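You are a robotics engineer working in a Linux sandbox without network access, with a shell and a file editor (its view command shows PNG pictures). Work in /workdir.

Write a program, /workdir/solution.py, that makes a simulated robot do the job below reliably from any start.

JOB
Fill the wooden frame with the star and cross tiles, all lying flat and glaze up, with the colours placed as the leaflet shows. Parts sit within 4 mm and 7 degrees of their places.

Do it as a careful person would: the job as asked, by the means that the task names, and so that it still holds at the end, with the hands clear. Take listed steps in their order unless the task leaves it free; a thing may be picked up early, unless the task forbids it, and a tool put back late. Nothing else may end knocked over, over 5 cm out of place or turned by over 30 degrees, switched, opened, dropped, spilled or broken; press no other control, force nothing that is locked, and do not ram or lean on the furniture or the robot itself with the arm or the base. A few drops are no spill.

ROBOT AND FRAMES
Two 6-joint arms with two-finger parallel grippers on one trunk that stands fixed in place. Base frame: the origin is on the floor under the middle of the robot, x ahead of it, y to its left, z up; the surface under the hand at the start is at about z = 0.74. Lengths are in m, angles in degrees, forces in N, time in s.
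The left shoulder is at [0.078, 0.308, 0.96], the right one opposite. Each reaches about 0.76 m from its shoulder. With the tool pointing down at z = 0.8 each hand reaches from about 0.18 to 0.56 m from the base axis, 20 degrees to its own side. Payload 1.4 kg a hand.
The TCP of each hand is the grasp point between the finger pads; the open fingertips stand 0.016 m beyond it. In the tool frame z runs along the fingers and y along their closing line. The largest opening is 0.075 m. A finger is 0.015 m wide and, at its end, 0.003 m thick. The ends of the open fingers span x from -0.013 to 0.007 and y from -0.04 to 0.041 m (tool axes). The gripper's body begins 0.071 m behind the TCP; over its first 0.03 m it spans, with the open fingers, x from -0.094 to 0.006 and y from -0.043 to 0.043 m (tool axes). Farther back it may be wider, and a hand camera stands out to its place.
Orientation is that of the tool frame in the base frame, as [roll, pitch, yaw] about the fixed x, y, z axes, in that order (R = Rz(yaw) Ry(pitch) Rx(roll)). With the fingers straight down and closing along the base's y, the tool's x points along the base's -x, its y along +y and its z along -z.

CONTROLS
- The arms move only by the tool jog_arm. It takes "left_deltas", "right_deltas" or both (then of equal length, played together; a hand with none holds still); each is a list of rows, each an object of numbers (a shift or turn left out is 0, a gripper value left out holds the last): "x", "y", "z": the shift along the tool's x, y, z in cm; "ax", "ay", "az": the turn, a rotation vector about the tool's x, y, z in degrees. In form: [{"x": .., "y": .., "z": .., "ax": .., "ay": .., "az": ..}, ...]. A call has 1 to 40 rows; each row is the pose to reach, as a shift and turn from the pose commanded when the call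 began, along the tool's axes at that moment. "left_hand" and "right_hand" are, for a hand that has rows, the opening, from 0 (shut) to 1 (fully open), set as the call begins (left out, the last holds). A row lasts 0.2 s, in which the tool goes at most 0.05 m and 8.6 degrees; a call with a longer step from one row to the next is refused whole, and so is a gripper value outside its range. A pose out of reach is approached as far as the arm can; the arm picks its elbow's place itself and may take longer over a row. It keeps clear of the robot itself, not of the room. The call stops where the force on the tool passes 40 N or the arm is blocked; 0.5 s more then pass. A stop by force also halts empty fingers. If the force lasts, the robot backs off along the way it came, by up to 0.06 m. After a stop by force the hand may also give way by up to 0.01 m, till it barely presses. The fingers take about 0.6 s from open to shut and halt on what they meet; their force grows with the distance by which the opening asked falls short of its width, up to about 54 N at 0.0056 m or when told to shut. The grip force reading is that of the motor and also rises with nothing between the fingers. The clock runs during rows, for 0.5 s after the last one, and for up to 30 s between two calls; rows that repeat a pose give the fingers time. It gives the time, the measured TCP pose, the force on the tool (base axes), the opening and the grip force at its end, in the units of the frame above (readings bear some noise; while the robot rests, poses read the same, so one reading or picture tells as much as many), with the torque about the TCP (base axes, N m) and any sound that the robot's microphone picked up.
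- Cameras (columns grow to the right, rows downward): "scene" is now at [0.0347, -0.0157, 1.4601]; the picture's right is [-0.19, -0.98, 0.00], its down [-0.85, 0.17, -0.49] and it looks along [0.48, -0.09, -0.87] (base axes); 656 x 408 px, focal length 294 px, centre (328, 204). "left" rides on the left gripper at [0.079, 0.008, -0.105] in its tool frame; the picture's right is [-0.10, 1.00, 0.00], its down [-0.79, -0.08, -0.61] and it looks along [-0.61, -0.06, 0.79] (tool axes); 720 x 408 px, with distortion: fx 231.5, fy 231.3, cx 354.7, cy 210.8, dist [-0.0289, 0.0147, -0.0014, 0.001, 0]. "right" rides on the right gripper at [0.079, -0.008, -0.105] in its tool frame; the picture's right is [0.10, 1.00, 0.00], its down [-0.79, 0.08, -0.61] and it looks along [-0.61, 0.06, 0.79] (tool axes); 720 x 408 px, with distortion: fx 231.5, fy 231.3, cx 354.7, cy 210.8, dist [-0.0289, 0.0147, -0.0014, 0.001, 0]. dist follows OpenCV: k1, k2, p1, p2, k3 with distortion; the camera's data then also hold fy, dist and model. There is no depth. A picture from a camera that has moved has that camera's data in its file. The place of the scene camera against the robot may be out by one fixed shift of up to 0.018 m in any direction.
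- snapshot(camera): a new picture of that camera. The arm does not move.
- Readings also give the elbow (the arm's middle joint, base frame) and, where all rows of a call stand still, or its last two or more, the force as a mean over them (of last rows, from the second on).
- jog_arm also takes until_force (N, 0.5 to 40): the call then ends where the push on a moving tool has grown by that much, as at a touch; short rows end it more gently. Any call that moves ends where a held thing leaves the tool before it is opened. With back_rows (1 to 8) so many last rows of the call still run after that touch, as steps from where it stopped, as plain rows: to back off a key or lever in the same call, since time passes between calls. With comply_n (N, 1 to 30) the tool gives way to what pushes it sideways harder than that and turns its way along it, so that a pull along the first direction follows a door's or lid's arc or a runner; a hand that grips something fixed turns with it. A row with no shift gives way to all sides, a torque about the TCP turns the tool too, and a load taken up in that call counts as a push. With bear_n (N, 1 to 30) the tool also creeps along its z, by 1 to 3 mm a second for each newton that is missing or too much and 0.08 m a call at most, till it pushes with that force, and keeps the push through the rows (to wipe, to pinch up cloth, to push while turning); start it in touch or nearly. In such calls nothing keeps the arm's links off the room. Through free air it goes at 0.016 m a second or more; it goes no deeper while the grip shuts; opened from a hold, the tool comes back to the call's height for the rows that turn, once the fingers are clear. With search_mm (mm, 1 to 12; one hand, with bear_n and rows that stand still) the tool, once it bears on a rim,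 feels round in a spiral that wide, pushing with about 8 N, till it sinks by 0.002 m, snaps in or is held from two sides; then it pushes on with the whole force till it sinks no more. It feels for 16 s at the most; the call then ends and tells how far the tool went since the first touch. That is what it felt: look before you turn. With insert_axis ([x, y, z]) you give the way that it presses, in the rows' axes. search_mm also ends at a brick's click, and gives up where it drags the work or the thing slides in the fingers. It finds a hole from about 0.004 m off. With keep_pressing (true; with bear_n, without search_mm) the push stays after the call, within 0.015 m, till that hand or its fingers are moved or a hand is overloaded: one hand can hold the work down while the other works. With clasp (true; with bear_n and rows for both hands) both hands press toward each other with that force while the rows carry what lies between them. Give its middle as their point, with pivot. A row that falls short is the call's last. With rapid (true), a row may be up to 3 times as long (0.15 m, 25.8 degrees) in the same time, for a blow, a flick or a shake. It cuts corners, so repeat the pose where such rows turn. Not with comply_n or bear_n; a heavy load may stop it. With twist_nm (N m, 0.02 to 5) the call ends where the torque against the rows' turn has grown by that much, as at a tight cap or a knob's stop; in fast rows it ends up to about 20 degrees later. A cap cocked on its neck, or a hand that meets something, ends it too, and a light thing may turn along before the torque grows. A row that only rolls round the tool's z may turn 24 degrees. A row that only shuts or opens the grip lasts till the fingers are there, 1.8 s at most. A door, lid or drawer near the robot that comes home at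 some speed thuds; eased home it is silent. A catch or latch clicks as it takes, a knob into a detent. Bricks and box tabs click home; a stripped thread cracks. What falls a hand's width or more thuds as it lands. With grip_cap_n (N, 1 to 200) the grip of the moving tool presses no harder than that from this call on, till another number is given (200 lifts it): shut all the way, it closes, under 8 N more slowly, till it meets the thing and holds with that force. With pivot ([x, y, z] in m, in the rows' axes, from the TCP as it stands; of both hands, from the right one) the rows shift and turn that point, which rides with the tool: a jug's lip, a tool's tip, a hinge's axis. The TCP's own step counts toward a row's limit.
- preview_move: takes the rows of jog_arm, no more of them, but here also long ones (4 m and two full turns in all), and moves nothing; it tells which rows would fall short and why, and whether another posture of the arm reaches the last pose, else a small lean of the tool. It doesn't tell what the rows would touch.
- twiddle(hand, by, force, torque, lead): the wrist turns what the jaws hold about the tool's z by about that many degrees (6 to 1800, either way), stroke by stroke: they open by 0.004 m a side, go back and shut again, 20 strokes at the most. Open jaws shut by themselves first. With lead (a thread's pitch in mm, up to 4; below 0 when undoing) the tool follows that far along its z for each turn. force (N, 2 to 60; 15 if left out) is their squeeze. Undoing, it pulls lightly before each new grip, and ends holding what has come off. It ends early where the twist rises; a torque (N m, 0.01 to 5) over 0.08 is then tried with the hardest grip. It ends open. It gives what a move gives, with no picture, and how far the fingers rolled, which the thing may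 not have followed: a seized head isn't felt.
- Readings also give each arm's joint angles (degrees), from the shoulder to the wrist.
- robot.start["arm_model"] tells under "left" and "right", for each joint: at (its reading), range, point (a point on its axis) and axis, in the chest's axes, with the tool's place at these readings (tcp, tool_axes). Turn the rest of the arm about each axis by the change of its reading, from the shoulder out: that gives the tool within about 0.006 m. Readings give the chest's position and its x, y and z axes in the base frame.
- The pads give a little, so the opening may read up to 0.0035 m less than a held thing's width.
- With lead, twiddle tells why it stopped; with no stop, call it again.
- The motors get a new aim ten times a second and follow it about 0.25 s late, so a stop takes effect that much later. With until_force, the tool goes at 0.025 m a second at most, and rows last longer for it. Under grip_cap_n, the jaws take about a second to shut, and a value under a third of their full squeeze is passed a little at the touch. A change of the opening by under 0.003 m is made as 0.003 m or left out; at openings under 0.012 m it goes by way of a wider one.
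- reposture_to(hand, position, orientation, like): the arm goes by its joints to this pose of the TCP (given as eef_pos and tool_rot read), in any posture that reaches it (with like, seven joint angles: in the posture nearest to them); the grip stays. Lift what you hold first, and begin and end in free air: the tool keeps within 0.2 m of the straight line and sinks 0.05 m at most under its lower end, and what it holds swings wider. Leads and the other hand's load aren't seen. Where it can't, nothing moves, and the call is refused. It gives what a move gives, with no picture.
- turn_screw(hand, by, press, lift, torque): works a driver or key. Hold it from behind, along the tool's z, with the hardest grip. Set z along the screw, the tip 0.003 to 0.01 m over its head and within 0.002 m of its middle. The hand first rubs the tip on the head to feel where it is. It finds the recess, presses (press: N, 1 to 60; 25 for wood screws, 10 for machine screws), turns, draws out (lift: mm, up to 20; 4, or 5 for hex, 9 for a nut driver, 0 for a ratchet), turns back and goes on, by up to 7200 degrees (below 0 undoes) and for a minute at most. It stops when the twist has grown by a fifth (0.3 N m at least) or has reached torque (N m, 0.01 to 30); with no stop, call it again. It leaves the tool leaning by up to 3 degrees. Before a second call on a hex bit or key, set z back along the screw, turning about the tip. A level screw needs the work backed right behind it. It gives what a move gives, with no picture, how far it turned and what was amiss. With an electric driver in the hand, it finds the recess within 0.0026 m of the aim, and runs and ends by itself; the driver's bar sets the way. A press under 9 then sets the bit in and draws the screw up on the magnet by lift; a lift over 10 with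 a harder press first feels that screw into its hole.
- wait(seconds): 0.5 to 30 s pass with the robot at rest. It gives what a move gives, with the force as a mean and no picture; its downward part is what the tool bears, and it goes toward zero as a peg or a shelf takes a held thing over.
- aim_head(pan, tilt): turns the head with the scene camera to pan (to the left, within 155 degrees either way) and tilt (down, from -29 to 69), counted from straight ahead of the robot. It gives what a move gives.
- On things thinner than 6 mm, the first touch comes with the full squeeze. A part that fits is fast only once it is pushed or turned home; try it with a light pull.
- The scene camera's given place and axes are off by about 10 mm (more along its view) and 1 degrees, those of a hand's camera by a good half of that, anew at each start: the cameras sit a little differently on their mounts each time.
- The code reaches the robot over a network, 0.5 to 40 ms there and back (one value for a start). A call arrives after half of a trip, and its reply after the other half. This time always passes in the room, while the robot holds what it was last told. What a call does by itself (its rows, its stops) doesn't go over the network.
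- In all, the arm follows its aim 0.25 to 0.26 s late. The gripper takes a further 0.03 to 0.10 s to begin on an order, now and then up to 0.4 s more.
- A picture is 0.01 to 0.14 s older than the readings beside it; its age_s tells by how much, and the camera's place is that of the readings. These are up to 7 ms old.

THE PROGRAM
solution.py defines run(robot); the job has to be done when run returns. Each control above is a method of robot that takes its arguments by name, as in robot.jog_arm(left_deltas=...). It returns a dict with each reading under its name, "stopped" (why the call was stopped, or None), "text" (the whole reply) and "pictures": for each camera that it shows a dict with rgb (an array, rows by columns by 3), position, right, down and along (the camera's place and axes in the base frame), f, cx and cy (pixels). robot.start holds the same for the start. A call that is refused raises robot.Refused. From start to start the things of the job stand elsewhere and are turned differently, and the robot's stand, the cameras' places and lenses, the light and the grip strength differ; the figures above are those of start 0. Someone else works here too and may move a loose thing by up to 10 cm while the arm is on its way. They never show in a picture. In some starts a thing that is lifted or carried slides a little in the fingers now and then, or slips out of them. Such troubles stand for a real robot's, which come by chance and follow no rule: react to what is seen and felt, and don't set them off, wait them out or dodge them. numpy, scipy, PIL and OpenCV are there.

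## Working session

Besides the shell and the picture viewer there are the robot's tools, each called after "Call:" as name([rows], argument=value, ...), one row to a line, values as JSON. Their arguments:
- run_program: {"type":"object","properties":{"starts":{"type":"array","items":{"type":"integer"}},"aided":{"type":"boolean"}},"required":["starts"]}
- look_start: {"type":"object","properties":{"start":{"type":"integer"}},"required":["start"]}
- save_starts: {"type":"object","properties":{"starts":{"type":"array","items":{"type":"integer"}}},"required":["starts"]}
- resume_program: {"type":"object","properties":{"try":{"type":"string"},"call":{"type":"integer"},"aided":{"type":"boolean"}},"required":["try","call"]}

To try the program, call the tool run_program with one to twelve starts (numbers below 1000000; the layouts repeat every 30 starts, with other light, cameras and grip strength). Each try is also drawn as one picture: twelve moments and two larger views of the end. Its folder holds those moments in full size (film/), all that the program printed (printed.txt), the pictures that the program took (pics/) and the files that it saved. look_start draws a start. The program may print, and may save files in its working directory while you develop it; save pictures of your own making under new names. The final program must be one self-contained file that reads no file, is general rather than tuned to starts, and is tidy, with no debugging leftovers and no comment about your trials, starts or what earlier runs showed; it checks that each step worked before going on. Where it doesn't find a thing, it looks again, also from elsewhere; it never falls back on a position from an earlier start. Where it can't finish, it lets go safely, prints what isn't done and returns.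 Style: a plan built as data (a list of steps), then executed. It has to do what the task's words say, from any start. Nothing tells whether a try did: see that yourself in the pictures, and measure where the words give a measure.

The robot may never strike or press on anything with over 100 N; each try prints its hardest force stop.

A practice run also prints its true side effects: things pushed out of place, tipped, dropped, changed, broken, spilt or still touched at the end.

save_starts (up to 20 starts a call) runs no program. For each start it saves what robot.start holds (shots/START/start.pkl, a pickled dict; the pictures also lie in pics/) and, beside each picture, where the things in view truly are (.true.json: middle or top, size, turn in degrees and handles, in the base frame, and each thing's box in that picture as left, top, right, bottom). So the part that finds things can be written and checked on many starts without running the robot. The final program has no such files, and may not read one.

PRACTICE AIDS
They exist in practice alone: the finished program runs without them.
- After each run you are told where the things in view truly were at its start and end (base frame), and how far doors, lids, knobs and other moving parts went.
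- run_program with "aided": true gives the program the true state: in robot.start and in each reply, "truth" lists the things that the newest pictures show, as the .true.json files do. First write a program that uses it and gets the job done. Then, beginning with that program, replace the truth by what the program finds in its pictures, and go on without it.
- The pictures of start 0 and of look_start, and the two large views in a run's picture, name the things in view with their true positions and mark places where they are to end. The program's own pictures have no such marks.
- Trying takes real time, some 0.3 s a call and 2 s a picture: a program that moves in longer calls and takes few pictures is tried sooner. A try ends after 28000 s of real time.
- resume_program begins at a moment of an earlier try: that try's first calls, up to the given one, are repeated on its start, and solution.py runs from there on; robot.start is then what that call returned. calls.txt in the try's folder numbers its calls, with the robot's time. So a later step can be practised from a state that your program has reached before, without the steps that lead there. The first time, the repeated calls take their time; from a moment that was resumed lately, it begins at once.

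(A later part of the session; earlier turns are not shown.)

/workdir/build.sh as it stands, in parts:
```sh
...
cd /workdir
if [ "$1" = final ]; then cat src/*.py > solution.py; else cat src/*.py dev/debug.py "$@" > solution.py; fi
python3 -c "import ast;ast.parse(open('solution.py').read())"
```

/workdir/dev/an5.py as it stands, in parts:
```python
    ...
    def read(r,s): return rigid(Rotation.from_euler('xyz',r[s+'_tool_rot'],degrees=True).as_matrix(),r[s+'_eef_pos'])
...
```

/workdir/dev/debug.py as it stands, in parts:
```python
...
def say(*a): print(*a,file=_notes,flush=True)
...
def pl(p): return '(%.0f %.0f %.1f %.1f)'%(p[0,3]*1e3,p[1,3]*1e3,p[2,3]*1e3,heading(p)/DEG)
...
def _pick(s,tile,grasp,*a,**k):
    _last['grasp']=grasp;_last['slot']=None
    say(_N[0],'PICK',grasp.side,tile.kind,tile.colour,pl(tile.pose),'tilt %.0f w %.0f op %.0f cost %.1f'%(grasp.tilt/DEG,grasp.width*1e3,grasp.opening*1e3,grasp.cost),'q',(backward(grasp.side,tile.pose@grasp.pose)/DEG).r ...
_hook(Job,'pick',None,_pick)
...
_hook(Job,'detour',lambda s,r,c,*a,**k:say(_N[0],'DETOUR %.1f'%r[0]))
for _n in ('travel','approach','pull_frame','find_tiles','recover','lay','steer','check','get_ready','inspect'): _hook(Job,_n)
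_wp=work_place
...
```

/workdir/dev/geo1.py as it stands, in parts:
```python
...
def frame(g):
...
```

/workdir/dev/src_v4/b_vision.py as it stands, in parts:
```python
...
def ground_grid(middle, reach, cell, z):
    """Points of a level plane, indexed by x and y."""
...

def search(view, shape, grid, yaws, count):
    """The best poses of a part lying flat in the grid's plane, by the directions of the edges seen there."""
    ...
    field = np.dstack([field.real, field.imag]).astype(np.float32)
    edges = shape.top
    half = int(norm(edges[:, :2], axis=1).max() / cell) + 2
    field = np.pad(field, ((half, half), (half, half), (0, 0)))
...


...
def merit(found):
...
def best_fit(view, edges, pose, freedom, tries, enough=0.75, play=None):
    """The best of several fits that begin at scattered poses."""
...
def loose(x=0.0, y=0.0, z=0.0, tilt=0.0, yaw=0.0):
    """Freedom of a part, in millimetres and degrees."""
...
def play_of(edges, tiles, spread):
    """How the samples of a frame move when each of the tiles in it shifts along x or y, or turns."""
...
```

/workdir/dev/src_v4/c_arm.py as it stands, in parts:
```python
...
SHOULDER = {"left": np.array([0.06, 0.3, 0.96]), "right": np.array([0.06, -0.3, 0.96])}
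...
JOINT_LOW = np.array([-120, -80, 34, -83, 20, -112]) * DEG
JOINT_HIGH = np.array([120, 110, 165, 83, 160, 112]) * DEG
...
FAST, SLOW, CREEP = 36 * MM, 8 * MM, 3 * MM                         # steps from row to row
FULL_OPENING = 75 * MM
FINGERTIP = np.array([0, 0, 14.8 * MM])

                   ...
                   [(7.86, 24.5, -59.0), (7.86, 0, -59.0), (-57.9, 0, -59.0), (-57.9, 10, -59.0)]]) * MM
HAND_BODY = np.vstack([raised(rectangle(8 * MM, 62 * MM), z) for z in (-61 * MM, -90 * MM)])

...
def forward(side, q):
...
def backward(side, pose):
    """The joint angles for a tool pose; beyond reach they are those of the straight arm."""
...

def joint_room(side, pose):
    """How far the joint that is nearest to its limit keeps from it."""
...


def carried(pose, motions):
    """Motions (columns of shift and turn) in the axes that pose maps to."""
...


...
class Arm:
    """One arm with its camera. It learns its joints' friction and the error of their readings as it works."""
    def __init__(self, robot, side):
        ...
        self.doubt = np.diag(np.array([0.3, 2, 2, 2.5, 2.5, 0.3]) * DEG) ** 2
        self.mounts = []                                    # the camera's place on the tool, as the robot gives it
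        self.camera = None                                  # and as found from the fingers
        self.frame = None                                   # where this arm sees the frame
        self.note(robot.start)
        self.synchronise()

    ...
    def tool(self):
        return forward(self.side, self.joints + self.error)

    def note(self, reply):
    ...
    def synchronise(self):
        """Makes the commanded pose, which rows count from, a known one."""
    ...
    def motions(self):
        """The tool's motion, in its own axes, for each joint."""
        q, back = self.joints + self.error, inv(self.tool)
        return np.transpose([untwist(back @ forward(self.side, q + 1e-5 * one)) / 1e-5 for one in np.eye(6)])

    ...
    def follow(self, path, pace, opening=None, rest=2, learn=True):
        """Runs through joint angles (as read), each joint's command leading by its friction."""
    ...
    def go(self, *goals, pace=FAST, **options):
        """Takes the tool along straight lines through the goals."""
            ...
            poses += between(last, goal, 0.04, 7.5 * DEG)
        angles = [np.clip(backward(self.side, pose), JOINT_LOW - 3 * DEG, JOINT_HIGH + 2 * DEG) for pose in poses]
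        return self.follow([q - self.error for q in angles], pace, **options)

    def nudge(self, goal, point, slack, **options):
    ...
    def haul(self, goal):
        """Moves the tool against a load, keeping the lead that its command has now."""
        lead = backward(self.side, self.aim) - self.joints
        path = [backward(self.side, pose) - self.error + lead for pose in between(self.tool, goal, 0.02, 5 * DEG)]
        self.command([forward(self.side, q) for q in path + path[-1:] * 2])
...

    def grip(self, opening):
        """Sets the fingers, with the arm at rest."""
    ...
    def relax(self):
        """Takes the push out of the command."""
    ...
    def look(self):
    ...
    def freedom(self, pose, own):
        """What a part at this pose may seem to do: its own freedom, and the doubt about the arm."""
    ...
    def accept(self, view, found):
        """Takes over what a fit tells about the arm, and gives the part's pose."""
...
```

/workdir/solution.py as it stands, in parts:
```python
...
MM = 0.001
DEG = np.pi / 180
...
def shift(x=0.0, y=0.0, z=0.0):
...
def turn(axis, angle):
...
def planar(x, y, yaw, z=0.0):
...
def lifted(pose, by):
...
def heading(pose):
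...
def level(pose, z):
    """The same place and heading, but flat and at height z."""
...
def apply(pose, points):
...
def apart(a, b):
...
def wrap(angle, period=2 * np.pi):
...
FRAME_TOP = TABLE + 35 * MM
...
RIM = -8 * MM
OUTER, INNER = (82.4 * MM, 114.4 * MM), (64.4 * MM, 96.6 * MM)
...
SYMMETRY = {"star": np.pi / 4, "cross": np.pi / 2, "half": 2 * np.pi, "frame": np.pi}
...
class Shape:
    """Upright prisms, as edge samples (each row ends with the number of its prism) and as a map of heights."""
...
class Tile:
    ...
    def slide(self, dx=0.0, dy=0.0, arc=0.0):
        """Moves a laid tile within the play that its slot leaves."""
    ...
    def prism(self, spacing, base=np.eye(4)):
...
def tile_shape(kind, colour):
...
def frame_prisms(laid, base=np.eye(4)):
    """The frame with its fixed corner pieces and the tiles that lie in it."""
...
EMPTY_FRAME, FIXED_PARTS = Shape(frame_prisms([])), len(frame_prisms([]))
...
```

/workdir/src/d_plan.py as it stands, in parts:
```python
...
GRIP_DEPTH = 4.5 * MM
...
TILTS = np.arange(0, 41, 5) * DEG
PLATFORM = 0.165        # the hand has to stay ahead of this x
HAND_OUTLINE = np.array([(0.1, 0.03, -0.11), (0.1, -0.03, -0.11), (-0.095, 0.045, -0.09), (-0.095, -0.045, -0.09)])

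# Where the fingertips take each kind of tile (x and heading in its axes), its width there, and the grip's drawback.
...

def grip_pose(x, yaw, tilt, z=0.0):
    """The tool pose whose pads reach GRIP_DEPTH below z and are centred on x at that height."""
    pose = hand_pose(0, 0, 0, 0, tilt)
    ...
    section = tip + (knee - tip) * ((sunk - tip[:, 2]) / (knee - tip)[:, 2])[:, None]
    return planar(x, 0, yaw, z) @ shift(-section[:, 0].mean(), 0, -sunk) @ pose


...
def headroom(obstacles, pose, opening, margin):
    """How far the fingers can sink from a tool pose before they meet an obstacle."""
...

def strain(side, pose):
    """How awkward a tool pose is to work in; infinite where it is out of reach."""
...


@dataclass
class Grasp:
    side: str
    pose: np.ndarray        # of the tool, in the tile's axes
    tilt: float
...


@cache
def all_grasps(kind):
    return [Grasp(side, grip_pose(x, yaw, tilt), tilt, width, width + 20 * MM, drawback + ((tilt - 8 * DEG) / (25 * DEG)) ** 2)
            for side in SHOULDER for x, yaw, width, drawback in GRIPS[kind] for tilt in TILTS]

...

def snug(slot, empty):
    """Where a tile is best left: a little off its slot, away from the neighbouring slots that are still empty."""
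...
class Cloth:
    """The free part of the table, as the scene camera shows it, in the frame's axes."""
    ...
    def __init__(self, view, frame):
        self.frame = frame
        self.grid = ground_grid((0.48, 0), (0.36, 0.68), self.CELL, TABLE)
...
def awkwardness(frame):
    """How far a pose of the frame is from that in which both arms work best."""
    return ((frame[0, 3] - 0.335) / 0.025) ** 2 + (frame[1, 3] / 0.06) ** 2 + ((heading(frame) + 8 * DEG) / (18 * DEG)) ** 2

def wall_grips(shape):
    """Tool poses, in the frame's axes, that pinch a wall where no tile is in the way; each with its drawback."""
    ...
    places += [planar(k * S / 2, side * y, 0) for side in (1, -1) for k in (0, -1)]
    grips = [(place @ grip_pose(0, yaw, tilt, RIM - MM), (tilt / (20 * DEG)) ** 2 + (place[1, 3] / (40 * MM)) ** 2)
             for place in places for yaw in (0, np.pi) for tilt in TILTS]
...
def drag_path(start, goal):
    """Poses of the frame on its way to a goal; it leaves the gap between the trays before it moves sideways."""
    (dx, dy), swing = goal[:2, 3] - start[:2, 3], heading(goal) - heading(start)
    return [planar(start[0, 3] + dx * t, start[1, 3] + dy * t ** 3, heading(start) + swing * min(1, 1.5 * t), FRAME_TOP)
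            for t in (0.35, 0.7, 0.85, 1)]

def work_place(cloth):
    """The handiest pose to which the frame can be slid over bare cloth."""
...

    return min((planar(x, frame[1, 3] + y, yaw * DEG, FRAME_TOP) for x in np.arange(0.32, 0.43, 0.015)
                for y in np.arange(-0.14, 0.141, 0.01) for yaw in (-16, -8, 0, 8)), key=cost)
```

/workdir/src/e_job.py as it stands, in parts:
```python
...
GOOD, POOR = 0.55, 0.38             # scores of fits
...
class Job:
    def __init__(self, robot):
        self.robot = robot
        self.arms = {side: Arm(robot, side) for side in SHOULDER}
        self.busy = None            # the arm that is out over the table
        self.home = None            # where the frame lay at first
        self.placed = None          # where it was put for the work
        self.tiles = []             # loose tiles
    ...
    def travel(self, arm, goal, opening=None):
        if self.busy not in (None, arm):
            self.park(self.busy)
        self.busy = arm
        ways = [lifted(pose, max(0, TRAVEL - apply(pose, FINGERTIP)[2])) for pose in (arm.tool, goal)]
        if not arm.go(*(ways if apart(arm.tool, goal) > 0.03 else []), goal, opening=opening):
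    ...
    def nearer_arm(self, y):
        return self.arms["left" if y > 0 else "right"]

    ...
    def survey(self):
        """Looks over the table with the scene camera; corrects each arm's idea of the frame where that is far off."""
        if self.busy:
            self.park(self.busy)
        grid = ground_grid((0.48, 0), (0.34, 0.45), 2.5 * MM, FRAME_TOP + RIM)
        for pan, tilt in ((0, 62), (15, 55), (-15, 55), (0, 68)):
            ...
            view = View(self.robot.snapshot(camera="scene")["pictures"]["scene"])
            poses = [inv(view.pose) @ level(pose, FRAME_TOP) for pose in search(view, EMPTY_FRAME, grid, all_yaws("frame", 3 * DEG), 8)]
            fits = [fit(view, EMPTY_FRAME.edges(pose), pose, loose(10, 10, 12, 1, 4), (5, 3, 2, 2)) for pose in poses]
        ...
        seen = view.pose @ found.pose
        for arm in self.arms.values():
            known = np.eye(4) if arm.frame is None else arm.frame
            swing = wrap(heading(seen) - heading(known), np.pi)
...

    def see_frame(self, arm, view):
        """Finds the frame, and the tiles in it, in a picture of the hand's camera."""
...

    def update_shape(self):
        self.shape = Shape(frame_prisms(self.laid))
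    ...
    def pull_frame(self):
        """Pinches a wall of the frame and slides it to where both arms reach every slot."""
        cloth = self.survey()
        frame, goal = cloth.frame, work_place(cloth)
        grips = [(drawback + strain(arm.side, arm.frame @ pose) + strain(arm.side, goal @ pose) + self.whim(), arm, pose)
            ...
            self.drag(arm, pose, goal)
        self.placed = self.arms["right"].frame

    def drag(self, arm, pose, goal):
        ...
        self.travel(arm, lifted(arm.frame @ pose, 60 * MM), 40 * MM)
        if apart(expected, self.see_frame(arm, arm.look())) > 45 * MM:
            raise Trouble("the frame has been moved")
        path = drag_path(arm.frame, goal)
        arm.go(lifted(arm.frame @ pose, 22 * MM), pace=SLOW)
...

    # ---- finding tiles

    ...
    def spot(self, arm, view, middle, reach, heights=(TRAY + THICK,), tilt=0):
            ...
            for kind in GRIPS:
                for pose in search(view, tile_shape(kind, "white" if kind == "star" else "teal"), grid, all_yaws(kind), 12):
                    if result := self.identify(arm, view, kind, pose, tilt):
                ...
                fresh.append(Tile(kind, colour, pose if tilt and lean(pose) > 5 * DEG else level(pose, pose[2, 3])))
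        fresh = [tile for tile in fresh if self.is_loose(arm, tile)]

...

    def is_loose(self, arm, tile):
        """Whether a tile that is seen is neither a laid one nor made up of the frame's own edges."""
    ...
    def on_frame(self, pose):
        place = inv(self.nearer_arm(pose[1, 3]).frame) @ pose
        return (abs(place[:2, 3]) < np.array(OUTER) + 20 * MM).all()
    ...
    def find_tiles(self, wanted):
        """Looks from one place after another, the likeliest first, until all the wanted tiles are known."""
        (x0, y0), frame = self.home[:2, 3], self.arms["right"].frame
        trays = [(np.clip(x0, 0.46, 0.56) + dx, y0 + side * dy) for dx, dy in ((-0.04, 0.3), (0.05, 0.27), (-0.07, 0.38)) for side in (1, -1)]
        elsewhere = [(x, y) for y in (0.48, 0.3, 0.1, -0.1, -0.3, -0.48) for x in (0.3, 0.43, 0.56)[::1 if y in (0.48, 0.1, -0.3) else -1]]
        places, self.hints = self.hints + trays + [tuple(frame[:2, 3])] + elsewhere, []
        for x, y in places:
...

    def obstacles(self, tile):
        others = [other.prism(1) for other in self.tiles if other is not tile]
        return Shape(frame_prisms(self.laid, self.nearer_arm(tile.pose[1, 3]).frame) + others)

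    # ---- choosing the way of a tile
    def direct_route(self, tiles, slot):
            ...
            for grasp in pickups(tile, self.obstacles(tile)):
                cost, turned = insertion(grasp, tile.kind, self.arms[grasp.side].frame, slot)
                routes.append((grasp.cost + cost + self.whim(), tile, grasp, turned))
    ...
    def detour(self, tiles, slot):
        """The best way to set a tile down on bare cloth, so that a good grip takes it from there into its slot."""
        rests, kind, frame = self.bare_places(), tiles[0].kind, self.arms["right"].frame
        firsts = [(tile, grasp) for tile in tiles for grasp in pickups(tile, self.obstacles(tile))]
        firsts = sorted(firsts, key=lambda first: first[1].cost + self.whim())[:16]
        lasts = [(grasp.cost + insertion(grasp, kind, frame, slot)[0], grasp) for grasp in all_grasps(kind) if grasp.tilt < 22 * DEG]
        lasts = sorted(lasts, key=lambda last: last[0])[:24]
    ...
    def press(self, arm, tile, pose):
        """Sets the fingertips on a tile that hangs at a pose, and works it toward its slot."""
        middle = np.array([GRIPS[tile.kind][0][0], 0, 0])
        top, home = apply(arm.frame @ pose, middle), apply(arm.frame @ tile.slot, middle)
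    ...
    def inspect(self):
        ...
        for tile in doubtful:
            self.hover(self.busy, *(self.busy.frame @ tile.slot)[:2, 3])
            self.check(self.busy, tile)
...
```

```bash
cd /workdir; python3 - <<'E'
import re
def sub(a,b):
    global s
    assert s.count(a)>=1,a
    s=s.replace(a,b)
def cut(a,b,new=''):
    global s
    i=s.index(a);j=s.index(b,i);s=s[:i]+new+s[j:]
p='src/c_arm.py';s=open(p).read()
cut('def joint_room(','def carried(')
sub('''HAND_BODY = ''','''HAND_OUTLINE = np.array([(0.1, 0.03, -0.11), (0.1, -0.03, -0.11), (-0.095, 0.045, -0.09), (-0.095, -0.045, -0.09)])
HAND_BODY = ''')
sub('''FULL_OPENING = 75 * MM
''','''PLATFORM = 0.165                                                    # the hand has to stay ahead of this x
FULL_OPENING = 75 * MM
''')
sub('''        self.mounts = [] ''','''        self.base = np.eye(4)                               # the shift that makes both arms agree on places
        self.mounts = [] ''')
sub('''        self.frame = None                                   # where this arm sees the frame
''','')
sub('''        return forward(self.side, self.joints + self.error)
''','''        return self.base @ forward(self.side, self.joints + self.error)

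    def angles(self, pose):
        """The joint angles, as they will read, for a true tool pose."""
        return backward(self.side, inv(self.base) @ pose) - self.error

    def strain(self, pose):
        """How awkward a tool pose is to work in; infinite where it is out of reach."""
        if apply(pose, HAND_OUTLINE)[:, 0].min() < PLATFORM + self.base[0, 3]:
            return np.inf
        room = np.inf
        for height in (0, 50 * MM):
            q = self.angles(lifted(pose, height))
            if (room := min(room, (q - JOINT_LOW).min(), (JOINT_HIGH - q).min())) < 0:
                return np.inf
        return (12 * DEG / (room + 4 * DEG)) ** 2 + 0.3 * q[5] ** 2
''')
sub('''        q, back = self.joints + self.error, inv(self.tool)
''','''        q, back = self.joints + self.error, inv(self.tool) @ self.base
''')
sub('''        angles = [np.clip(backward(self.side, pose), JOINT_LOW - 3 * DEG, JOINT_HIGH + 2 * DEG) for pose in poses]
        return self.follow([q - self.error for q in angles], pace, **options)
''','''        return self.follow([np.clip(self.angles(pose), JOINT_LOW - 3 * DEG, JOINT_HIGH + 2 * DEG) for pose in poses], pace, **options)
''')
sub('''        path = [backward(self.side, pose) - self.error + lead for''','''        path = [self.angles(pose) + lead for''')
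open(p,'w').write(s)

p='src/d_plan.py';s=open(p).read()
cut('PLATFORM = 0.165','def grip_pose(','''
# Where the fingertips take each kind of tile (x, y and heading in its axes), its width there, the grip's drawback and
# its steepest tilt: tilted fingers ride up out of a notch.
GRIPS = {"star": [(planar(0, 0, (22.5 + 45 * k) * DEG), 55 * MM, 0, 40 * DEG) for k in range(8)],
         "cross": [(planar(0, 0, (45 + 90 * k) * DEG), 45 * MM, 0, 20 * DEG) for k in range(4)]
         + [(turn("z", 90 * k * DEG) @ shift(-19 * MM), 18 * MM, 1.5, 40 * DEG) for k in range(4)],
         "half": [(planar(15.9 * MM, 0, yaw * DEG), 31 * MM, 0, 40 * DEG) for yaw in (90, -90)]
         + [(planar(19.5 * MM, 0, yaw * DEG), 18 * MM, drawback, 40 * DEG) for yaw, drawback in ((0, 0.5), (180, 4))]}


''')
sub('''def grip_pose(x, yaw, tilt, z=0.0):
    """The tool pose whose pads reach GRIP_DEPTH below z and are centred on x at that height."""''','''def grip_pose(tilt):
    """The tool pose whose pads reach GRIP_DEPTH below the origin and are centred on it at its height."""''')
sub('''    return planar(x, 0, yaw, z) @ shift(-section''','''    return shift(-section''')
cut('def strain(','@dataclass\nclass Grasp')
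sub('''    side: str
''','''    arm: Arm
''')
cut('@cache\ndef all_grasps','def snug(','''@cache
def all_grasps(arms, kind):
    return [Grasp(arm, place @ grip_pose(tilt), tilt, width, width + 20 * MM, drawback + ((tilt - 8 * DEG) / (25 * DEG)) ** 2)
            for arm in arms for place, width, drawback, steepest in GRIPS[kind] for tilt in TILTS if tilt < steepest + DEG]


def pickups(arms, tile, obstacles):
    """The grasps that reach a tile with the fingers clear of its neighbours."""
    for grasp in all_grasps(arms, tile.kind):
        pose = tile.pose @ grasp.pose
        cost = grasp.cost + grasp.arm.strain(pose)
        for spare, margin, drawback in ((20, 4, 0), (14, 3, 0.5), (9, 2, 2), (6, 1, 6), (4, 0, 12)) if cost < np.inf else ():
            opening = grasp.width + spare * MM
            if min(headroom(obstacles, pose, gap, margin * MM) for gap in (opening, grasp.width + 3 * MM)) > 0:
                yield replace(grasp, opening=opening, cost=cost + drawback)
                break


def insertion(grasp, kind, frame, slot):
    """The cost of setting a tile into a slot with a grasp, and the best of the tile's like turns for that."""
    turned = [slot @ turn("z", spin) for spin in np.arange(0, 6.2, SYMMETRY[kind])]
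    costs = [2 * grasp.arm.strain(frame @ pose @ grasp.pose) for pose in turned]
    return min(costs) + (grasp.tilt / (11 * DEG)) ** 2, turned[np.argmin(costs)]


''')
sub('''(place @ grip_pose(0, yaw, tilt, RIM - MM), (tilt''','''(place @ planar(0, 0, yaw, RIM - MM) @ grip_pose(tilt), (tilt''')
sub('0.335) / 0.025','0.34) / 0.025')
sub('np.arange(0.32, 0.43, 0.015)','np.arange(0.325, 0.44, 0.015)')
sub('''min(1, 1.5 * t), FRAME_TOP)
            for t in (0.35, 0.7, 0.85, 1)]''','''min(1, 1.5 * t), FRAME_TOP)
            for t in (0.2, 0.45, 0.7, 0.85, 1)]''')
open(p,'w').write(s)

p='src/b_vision.py';s=open(p).read()
sub('def search(view, shape, grid, yaws, count):','def search(view, edges, grid, yaws, count):')
sub('''    edges = shape.top
''','')
open(p,'w').write(s)

p='src/e_job.py';s=open(p).read()
sub('self.arms = {side: Arm(robot, side) for side in SHOULDER}','self.arms = tuple(Arm(robot, side) for side in SHOULDER)')
sub('''        self.home = None            # where the frame lay at first
''','''        self.frame = np.eye(4)
        self.home = None            # where the frame lay at first
''')
sub('''        if self.busy not in (None, arm):
            self.park(self.busy)
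        self.busy = arm
''','''        if self.busy is not arm:
            self.finish()
            arm.synchronise()
        self.busy = arm
''')
sub('''        if self.busy:
            self.park(self.busy)
        grid''','''        self.finish()
        grid''')
sub('''        return self.arms["left" if y > 0 else "right"]''','''        return min(self.arms, key=lambda arm: abs(SHOULDER[arm.side][1] - y))''')
sub('''corrects each arm's idea of the frame where that is far off''','''corrects the frame's pose where that is far off''')
sub('search(view, EMPTY_FRAME, grid, all_yaws','search(view, EMPTY_FRAME.top, grid, all_yaws')
cut('''        for arm in self.arms.values():
            known =''','    def see_frame','''        swing = wrap(heading(seen) - heading(self.frame), np.pi)
        seen = planar(*seen[:2, 3], heading(self.frame) + swing, FRAME_TOP)
        if apart(seen, self.frame) > 20 * MM or abs(swing) > 5 * DEG:
            self.frame = seen
        return Cloth(view, seen)

''')
cut('    def see_frame','    def update_shape','''    def see_frame(self, arm, view, doubt=30 * MM):
        """Finds the frame, and the tiles in it, in a picture of the hand's camera.

        Where it is within doubt of its known place, the difference is put down to the arm's readings.
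        """
        def fitted(pose, own, tries):
            there = inv(view.pose) @ pose
            edges = self.shape.edges(there)
            return best_fit(view, edges, there, arm.freedom(pose, own), tries, 0.62, play_of(edges, self.laid, PLAY))

        found = fitted(self.frame, loose(4, 4, 0, 0, 2), 3)
        for z in (RIM, 0):
            if merit(found) < GOOD:
                edges = self.shape.top[abs(self.shape.top[:, 2] - z) < MM]
                grid = ground_grid(self.frame[:2, 3], 0.16, 2.5 * MM, FRAME_TOP + z)
                poses = search(view, edges, grid, heading(self.frame) + np.arange(-45, 46, 3) * DEG, 5)
                found = max([found] + [fitted(level(pose, FRAME_TOP), loose(6, 6, 0, 0, 3), 3) for pose in poses], key=merit)
        if merit(found) < POOR:
            raise Trouble("the frame is not where it was")
        if merit(found) > GOOD:
            for tile, amounts in zip(self.laid, found.amounts[:-12].reshape(-1, 3)):
                tile.slide(*PLAY * amounts)
            self.update_shape()
        seen = level(arm.accept(view, found), FRAME_TOP)
        agreement = shift(*(self.frame - seen)[:2, 3] * (apart(seen, self.frame) < doubt))
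        arm.base, view.pose, self.frame = agreement @ arm.base, agreement @ view.pose, agreement @ seen
        return self.frame

''')
cut('        cloth = self.survey()\n        frame, goal','    # ---- finding tiles','''        goal = work_place(self.survey())
        grips = [(drawback + arm.strain(self.frame @ pose) + arm.strain(goal @ pose) + self.whim(), arm, pose)
                 for pose, drawback in wall_grips(self.shape) for arm in self.arms]
        cost, arm, pose = min(grips, key=lambda grip: grip[0], default=(np.inf, None, None))
        if awkwardness(self.frame) > awkwardness(goal) + 3 and cost < np.inf:
            self.drag(arm, pose, goal)
        self.placed = self.frame

    def drag(self, arm, pose, goal):
        expected = self.frame
        self.travel(arm, lifted(self.frame @ pose, 60 * MM), 40 * MM)
        if apart(expected, self.see_frame(arm, arm.look())) > MM:
            raise Trouble("the frame has been moved")
        path = drag_path(self.frame, goal)
        arm.go(lifted(self.frame @ pose, 22 * MM), pace=SLOW)
        self.steer(arm, lambda view: self.see_frame(arm, view) @ pose, [(19 * MM, 4 * MM, 8 * MM), (0, 4 * MM, 1.7 * MM)])
        arm.grip(0)
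        for stop in path + path[-1:] * 2:
            if abs(arm.opening - (OUTER[0] - INNER[0])) > 5 * MM:
                raise Trouble("the frame is not in the hand")
            if apart(self.see_frame(arm, arm.look(), 0), stop) > 8 * MM:
                arm.haul(lifted(stop, -MM) @ pose)
                self.frame = level(arm.tool @ inv(pose), FRAME_TOP)
        arm.relax()
        self.let_go(arm)
        self.see_frame(arm, arm.look(), 0)

''')
sub('search(view, tile_shape(kind, "white" if kind == "star" else "teal"), grid','search(view, tile_shape(kind, "white" if kind == "star" else "teal").top, grid')
sub('self.is_loose(arm, tile)','self.is_loose(tile)');sub('def is_loose(self, arm, tile)','def is_loose(self, tile)')
sub('inv(self.nearer_arm(pose[1, 3]).frame) @ pose','inv(self.frame) @ pose')
sub('self.nearer_arm(tile.pose[1, 3]).frame','self.frame')
sub('''        (x0, y0), frame = self.home[:2, 3], self.arms["right"].frame
''','''        x0, y0 = self.home[:2, 3]
''')
sub('[tuple(frame[:2, 3])]','[tuple(self.frame[:2, 3])]')
sub('self.arms[grasp.side].frame','self.frame')
sub('''rests, kind, frame = self.bare_places(), tiles[0].kind, self.arms["right"].frame''','''rests, kind = self.bare_places(), tiles[0].kind''')
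sub('insertion(grasp, kind, frame, slot)[0], grasp) for grasp in all_grasps(kind)','insertion(grasp, kind, self.frame, slot)[0], grasp) for grasp in all_grasps(self.arms, kind)')
sub('self.arms["right"].frame','self.frame')
sub('self.busy.frame','self.frame')
s=s.replace('arm.frame','self.frame').replace('self.arms.values()','self.arms').replace('self.arms[grasp.side]','grasp.arm')
s=re.sub(r'strain\(arm\.side, ','arm.strain(',s);s=re.sub(r'strain\(grasp\.side, ','grasp.arm.strain(',s)
s=re.sub(r'pickups\((\w+), self\.obstacles\(\w+\)\)',r'self.pickups(\1)',s)
sub('''    def obstacles(self, tile):
        others = [other.prism(1) for other in self.tiles if other is not tile]
        return Shape(frame_prisms(self.laid, self.frame) + others)
''','''    def pickups(self, tile):
        others = [other.prism(1) for other in self.tiles if other is not tile]
        return pickups(self.arms, tile, Shape(frame_prisms(self.laid, self.frame) + others))
''')
sub('''        middle = np.array([GRIPS[tile.kind][0][0], 0, 0])''','''        middle = GRIPS[tile.kind][0][0][:3, 3]''')
sub('''            self.see_frame(arm, arm.look())

    def take_stock''','''            if apart(self.see_frame(arm, arm.look(), 45 * MM), self.home) > MM:
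                raise Trouble("the frame has been moved")

    def take_stock''')
sub('''        flat = best_fit(view, edges, inv(view.pose) @ self.frame, carried(tile.pose, loose(1.2, 1.2, 0.4, 0.5, 2)), 4, 0.72)
        if flat.score > 0.72:
''','''        flat = best_fit(view, edges, inv(view.pose) @ self.frame, carried(tile.pose, loose(1.8, 1.8, 0.2, 0.3, 2)), 10, 0.72)
        if flat.score > GOOD:
            tile.pose = inv(self.frame) @ view.pose @ flat.pose @ tile.pose
            tile.slide()
            self.update_shape()
        if flat.score > 0.72:
''')
open(p,'w').write(s)

p='dev/debug.py';s=open(p).read()
s=s.replace('arm.frame','s.frame').replace("grasp.side,tile.kind","grasp.arm.side,tile.kind").replace("backward(grasp.side,tile.pose@grasp.pose)","grasp.arm.angles(tile.pose@grasp.pose)").replace("backward(arm.side,s.frame@slot@inv(s.held.pose))","arm.angles(s.frame@slot@inv(s.held.pose))")
sub("say(_N[0],' frame',pl(s.frame),","say(_N[0],' frame',pl(s.frame),'b(%.0f %.0f)'%tuple(arm.base[:2,3]*1e3),")
sub("'pull_frame',","'pull_frame','drag',")
open(p,'w').write(s)
E
./build.sh dev/x3.py; python3 -m pyflakes solution.py 2>/dev/null | head; grep -n "self.arms\[\|\.side" src/e_job.py src/d_plan.py; grep -n "self.home = self\|def get_ready" -A3 src/e_job.py
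```

```text
src/e_job.py:17:    return 1 if arm.side == "left" else -1
src/e_job.py:72:        swing = np.arctan2(y - SHOULDER[arm.side][1], x - SHOULDER[arm.side][0])
src/e_job.py:95:        return min(self.arms, key=lambda arm: abs(SHOULDER[arm.side][1] - y))
535:    def get_ready(self):
536-        for arm in self.arms:
537-            self.park(arm)
538-        self.survey()
539:        self.home = self.frame
540-        for arm in self.arms:
541-            self.hover(arm, self.home[0, 3] - 0.03, self.home[1, 3] + 0.1 * outward(arm))
542-            if not arm.calibrate():
```

```bash
cd /workdir; ls; cat build.sh; wc -l src/*.py dev/debug.py; cat src/a_geometry.py
```

```text
build.sh
dev
pics
runs
shots
solution.py
src
start0
#!/bin/bash
cd /workdir
if [ "$1" = final ]; then cat src/*.py > solution.py; else cat src/*.py dev/debug.py "$@" > solution.py; fi
python3 -c "import ast;ast.parse(open('solution.py').read())"
  228 src/a_geometry.py
  197 src/b_vision.py
  257 src/c_arm.py
  154 src/d_plan.py
  624 src/e_job.py
  110 dev/debug.py
 1570 total
"""Lays the star and cross tiles into the wooden frame, in the order and colours of the leaflet.

The arms are soft and their readings are some millimetres off, so every grip and every insertion is steered by
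the hand's own camera: edge models of the frame, the tiles and the fingers are fitted to its pictures.
Lengths are in metres and angles in radians; poses are 4 x 4 matrices.
"""
from collections import Counter
from contextlib import suppress
from dataclasses import dataclass, replace
from functools import cache

import cv2
import numpy as np
from numpy.linalg import inv, norm
from scipy.spatial.transform import Rotation

MM = 0.001
DEG = np.pi / 180


# ---------------------------------------------------------------- poses

def rigid(rotation=np.eye(3), shift=(0, 0, 0)):
    pose = np.eye(4)
    pose[:3, :3], pose[:3, 3] = rotation, shift
    return pose


def twist(motion):
    """The pose given by a shift and a rotation vector."""
    motion = np.array(motion, float)
    return rigid(cv2.Rodrigues(motion[3:])[0], motion[:3])


def untwist(pose):
    return np.r_[pose[:3, 3], Rotation.from_matrix(pose[:3, :3]).as_rotvec()]


def shift(x=0.0, y=0.0, z=0.0):
    return rigid(shift=(x, y, z))


def turn(axis, angle):
    return twist(np.eye(6)[3 + "xyz".index(axis)] * angle)


def planar(x, y, yaw, z=0.0):
    return twist([x, y, z, 0, 0, yaw])


def lifted(pose, by):
    return shift(z=by) @ pose


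def heading(pose):
    return np.arctan2(pose[1, 0], pose[0, 0])


def lean(pose):
    return np.arccos(np.clip(pose[2, 2], -1, 1))


def level(pose, z):
    """The same place and heading, but flat and at height z."""
    return planar(pose[0, 3], pose[1, 3], heading(pose), z)


def apply(pose, points):
    return points @ pose[:3, :3].T + pose[:3, 3]


def apart(a, b):
    return norm(a[:2, 3] - b[:2, 3])


def wrap(angle, period=2 * np.pi):
    return (angle + period / 2) % period - period / 2


# ---------------------------------------------------------------- the parts
# Each part has its origin on its lattice point, at the height of the glaze.

TABLE = 0.74
TRAY = TABLE + 6 * MM
FRAME_TOP = TABLE + 35 * MM
THICK, GLAZED = 17 * MM, 11.3 * MM      # a tile's height, and that of its sides above the bevelled foot
RIM = -8 * MM
OUTER, INNER = (82.4 * MM, 114.4 * MM), (64.4 * MM, 96.6 * MM)
S = 32.1 * MM                           # half the pitch of the pattern
A = S / np.sqrt(2)
B = S - A

# How each material's colour differs from that of what lies about it.
TINT = {"wood": (0.8, -0.55, -0.25), "teal": (-0.82, 0.41, 0.41), "yellow": (0.45, 0.35, -0.8),
        "blue": (-0.55, -0.25, 0.8), "white": (0, 0, 0), "unclear": (0, 0, 0),
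        "light": (0.58, 0.58, 0.58), "dark": (-0.58, -0.58, -0.58)}
INK = {"yellow": "dark", "white": "dark", "blue": "light", "unclear": "unclear"}


def raised(polygon, z=0.0):
    return np.c_[polygon, np.full(len(polygon), z)]


def repeated(points, times):
    return np.array([apply(turn("z", 2 * np.pi * k / times), raised(points)) for k in range(times)])


def fourfold(quarter):
    return np.vstack(repeated(quarter, 4))[:, :2]


def rectangle(x, y):
    return np.array([(-x, -y), (x, -y), (x, y), (-x, y)])


def inset(polygon, by):
    along = np.roll(polygon, -1, 0) - polygon
    after = along[:, ::-1] * [-1, 1] / norm(along, axis=1)[:, None]
    before = np.roll(after, 1, 0)
    return polygon + by * (after + before) / (1 + (after * before).sum(1))[:, None]


def along_lines(starts, ends, spacing, marks=(0, 0, 0, 0)):
    """Edge samples: rows of a point, the edge's direction, the tint on its left, and whether it is a mere crease."""
    rows = []
    for a, b in zip(np.array(starts, float), np.array(ends, float)):
        count = max(1, round(norm(b - a) / spacing) - 1)
        rows += [np.r_[a + (b - a) * k / (count + 1), (b - a) / norm(b - a), marks] for k in range(1, count + 1)]
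    return np.array(rows)


def around(corners, spacing, marks=(0, 0, 0, 0)):
    return along_lines(corners, np.roll(corners, -1, 0), spacing, marks)


OUTLINE = {kind: raised(inset(np.array(polygon), 0.5 * MM)) for kind, polygon in {
    "star": fourfold([(S, 0), (A, B), (A, A), (B, A)]),
    "cross": fourfold([(S, 0), (A, B), (B, B), (B, A)]),
    "half": [(0, S), (0, -S), (B, -A), (B, -B), (A, -B), (S, 0), (A, B), (B, B), (B, A)],
    "corner": [(0, 0), (S, 0), (A, B), (B, B), (B, A), (0, S)],
}.items()}
DIAMONDS = repeated(np.array([(4.6, 0), (11, -2.7), (17, 0), (11, 2.7)]) * MM, 8)     # printed on each star
SYMMETRY = {"star": np.pi / 4, "cross": np.pi / 2, "half": 2 * np.pi, "frame": np.pi}


@dataclass
class Prism:
    outline: np.ndarray     # of its top: anticlockwise, or clockwise for a hollow
    depth: float
    colour: str
    spacing: float          # of its edge samples
    prints: tuple = ()


class Shape:
    """Upright prisms, as edge samples (each row ends with the number of its prism) and as a map of heights."""
    CELL = 0.5 * MM

    def __init__(self, prisms):
        corners = np.vstack([prism.outline[:, :2] for prism in prisms])
        self.origin = corners.min(0) - 2 * MM
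        self.map = np.full(((corners.max(0) - self.origin) / self.CELL + 4).astype(int)[::-1], -1, np.float32)
        parts = []
        for owner, prism in enumerate(prisms):
            cells = ((prism.outline[:, :2] - self.origin) / self.CELL * 16).round().astype(np.int32)
            hollow = cv2.contourArea(cells, oriented=True) < 0
            cv2.fillPoly(self.map, [cells], prism.outline[:, 2].max() - hollow * prism.depth, shift=4)
            tint = TINT[prism.colour]
            parts += [(around(prism.outline, prism.spacing, (*tint, 1)), owner, True),
                      (around(prism.outline - [0, 0, prism.depth], 1.3 * prism.spacing, (*tint, 0)), owner, False),
                      *((around(mark, 1.2 * prism.spacing, (*TINT[INK[prism.colour]], 0)), owner, True) for mark in prism.prints)]
        self.map = cv2.erode(self.map, np.ones((3, 3)))
        self.samples = np.vstack([np.c_[rows, np.full(len(rows), owner)] for rows, owner, _ in parts])
        self.upper = np.concatenate([[upper] * len(rows) for rows, _, upper in parts])
        beyond = self.samples[:, :3] + 3 * MM * np.cross(self.samples[:, 3:6], (0, 0, 1))
        self.samples[:, 9] *= self.heights(beyond)[:, 0] < beyond[:, 2] - 3 * MM
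        self.top = self.samples[self.upper]

    def sample(self, layer, points, outside):
        cells = ((points[..., :2] - self.origin) / self.CELL).astype(np.float32)
        return cv2.remap(layer, cells.reshape(len(cells), -1, 2), None, cv2.INTER_NEAREST, borderValue=outside)

    def heights(self, points):
        return self.sample(self.map, points, -1)

    def edges(self, pose):
        """The samples that a camera sees, given the shape's pose in the camera's axes."""
        eye, rows = inv(pose)[:3, 3], self.samples.copy()
        sight = eye - rows[:, :3]
        rays = rows[:, None, :3] + (sight / np.maximum(sight[:, 2:], MM))[:, None] * np.arange(1, 36)[:, None] * MM
        facing = np.cross(rows[:, 3:6], sight)[:, 2] < 0
        shown = (self.heights(rays) < rays[..., 2]).all(1) & (facing | self.upper)
        rows[:, 9] *= facing
        return rows[shown]


@dataclass(eq=False)
class Tile:
    kind: str
    colour: str
    pose: np.ndarray
    slot: np.ndarray = None     # where it belongs, once it lies in the frame

    def slide(self, dx=0.0, dy=0.0, arc=0.0):
        """Moves a laid tile within the play that its slot leaves."""
        off = inv(self.slot) @ shift(dx, dy) @ self.pose @ turn("z", arc / S)
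        dx, dy, arc = np.clip([*off[:2, 3], S * heading(off)], -4 * MM, 4 * MM)
        self.pose = self.slot @ planar(dx, dy, arc / S)

    def prism(self, spacing, base=np.eye(4)):
        prints = tuple(apply(base @ self.pose, DIAMONDS)) if self.kind == "star" else ()
        return Prism(apply(base @ self.pose, OUTLINE[self.kind]), GLAZED, self.colour, spacing, prints)


@cache
def tile_shape(kind, colour):
    return Shape([Tile(kind, colour, np.eye(4)).prism(2 * MM)])


def frame_prisms(laid, base=np.eye(4)):
    """The frame with its fixed corner pieces and the tiles that lie in it."""
    corners = [Tile("corner", "teal", planar(x, y, k * np.pi / 2)) for k, (x, y) in enumerate(rectangle(2 * S, 3 * S))]
    return [Prism(apply(base, raised(rectangle(*OUTER), RIM)), FRAME_TOP + RIM - TABLE, "wood", 3 * MM),
            Prism(apply(base, raised(rectangle(*INNER), RIM)[::-1]), THICK + RIM - 0.4 * MM, "wood", 3.5 * MM),
            *(corner.prism(2.5 * MM, base) for corner in corners), *(tile.prism(4 * MM, base) for tile in laid)]


EMPTY_FRAME, FIXED_PARTS = Shape(frame_prisms([])), len(frame_prisms([]))
```

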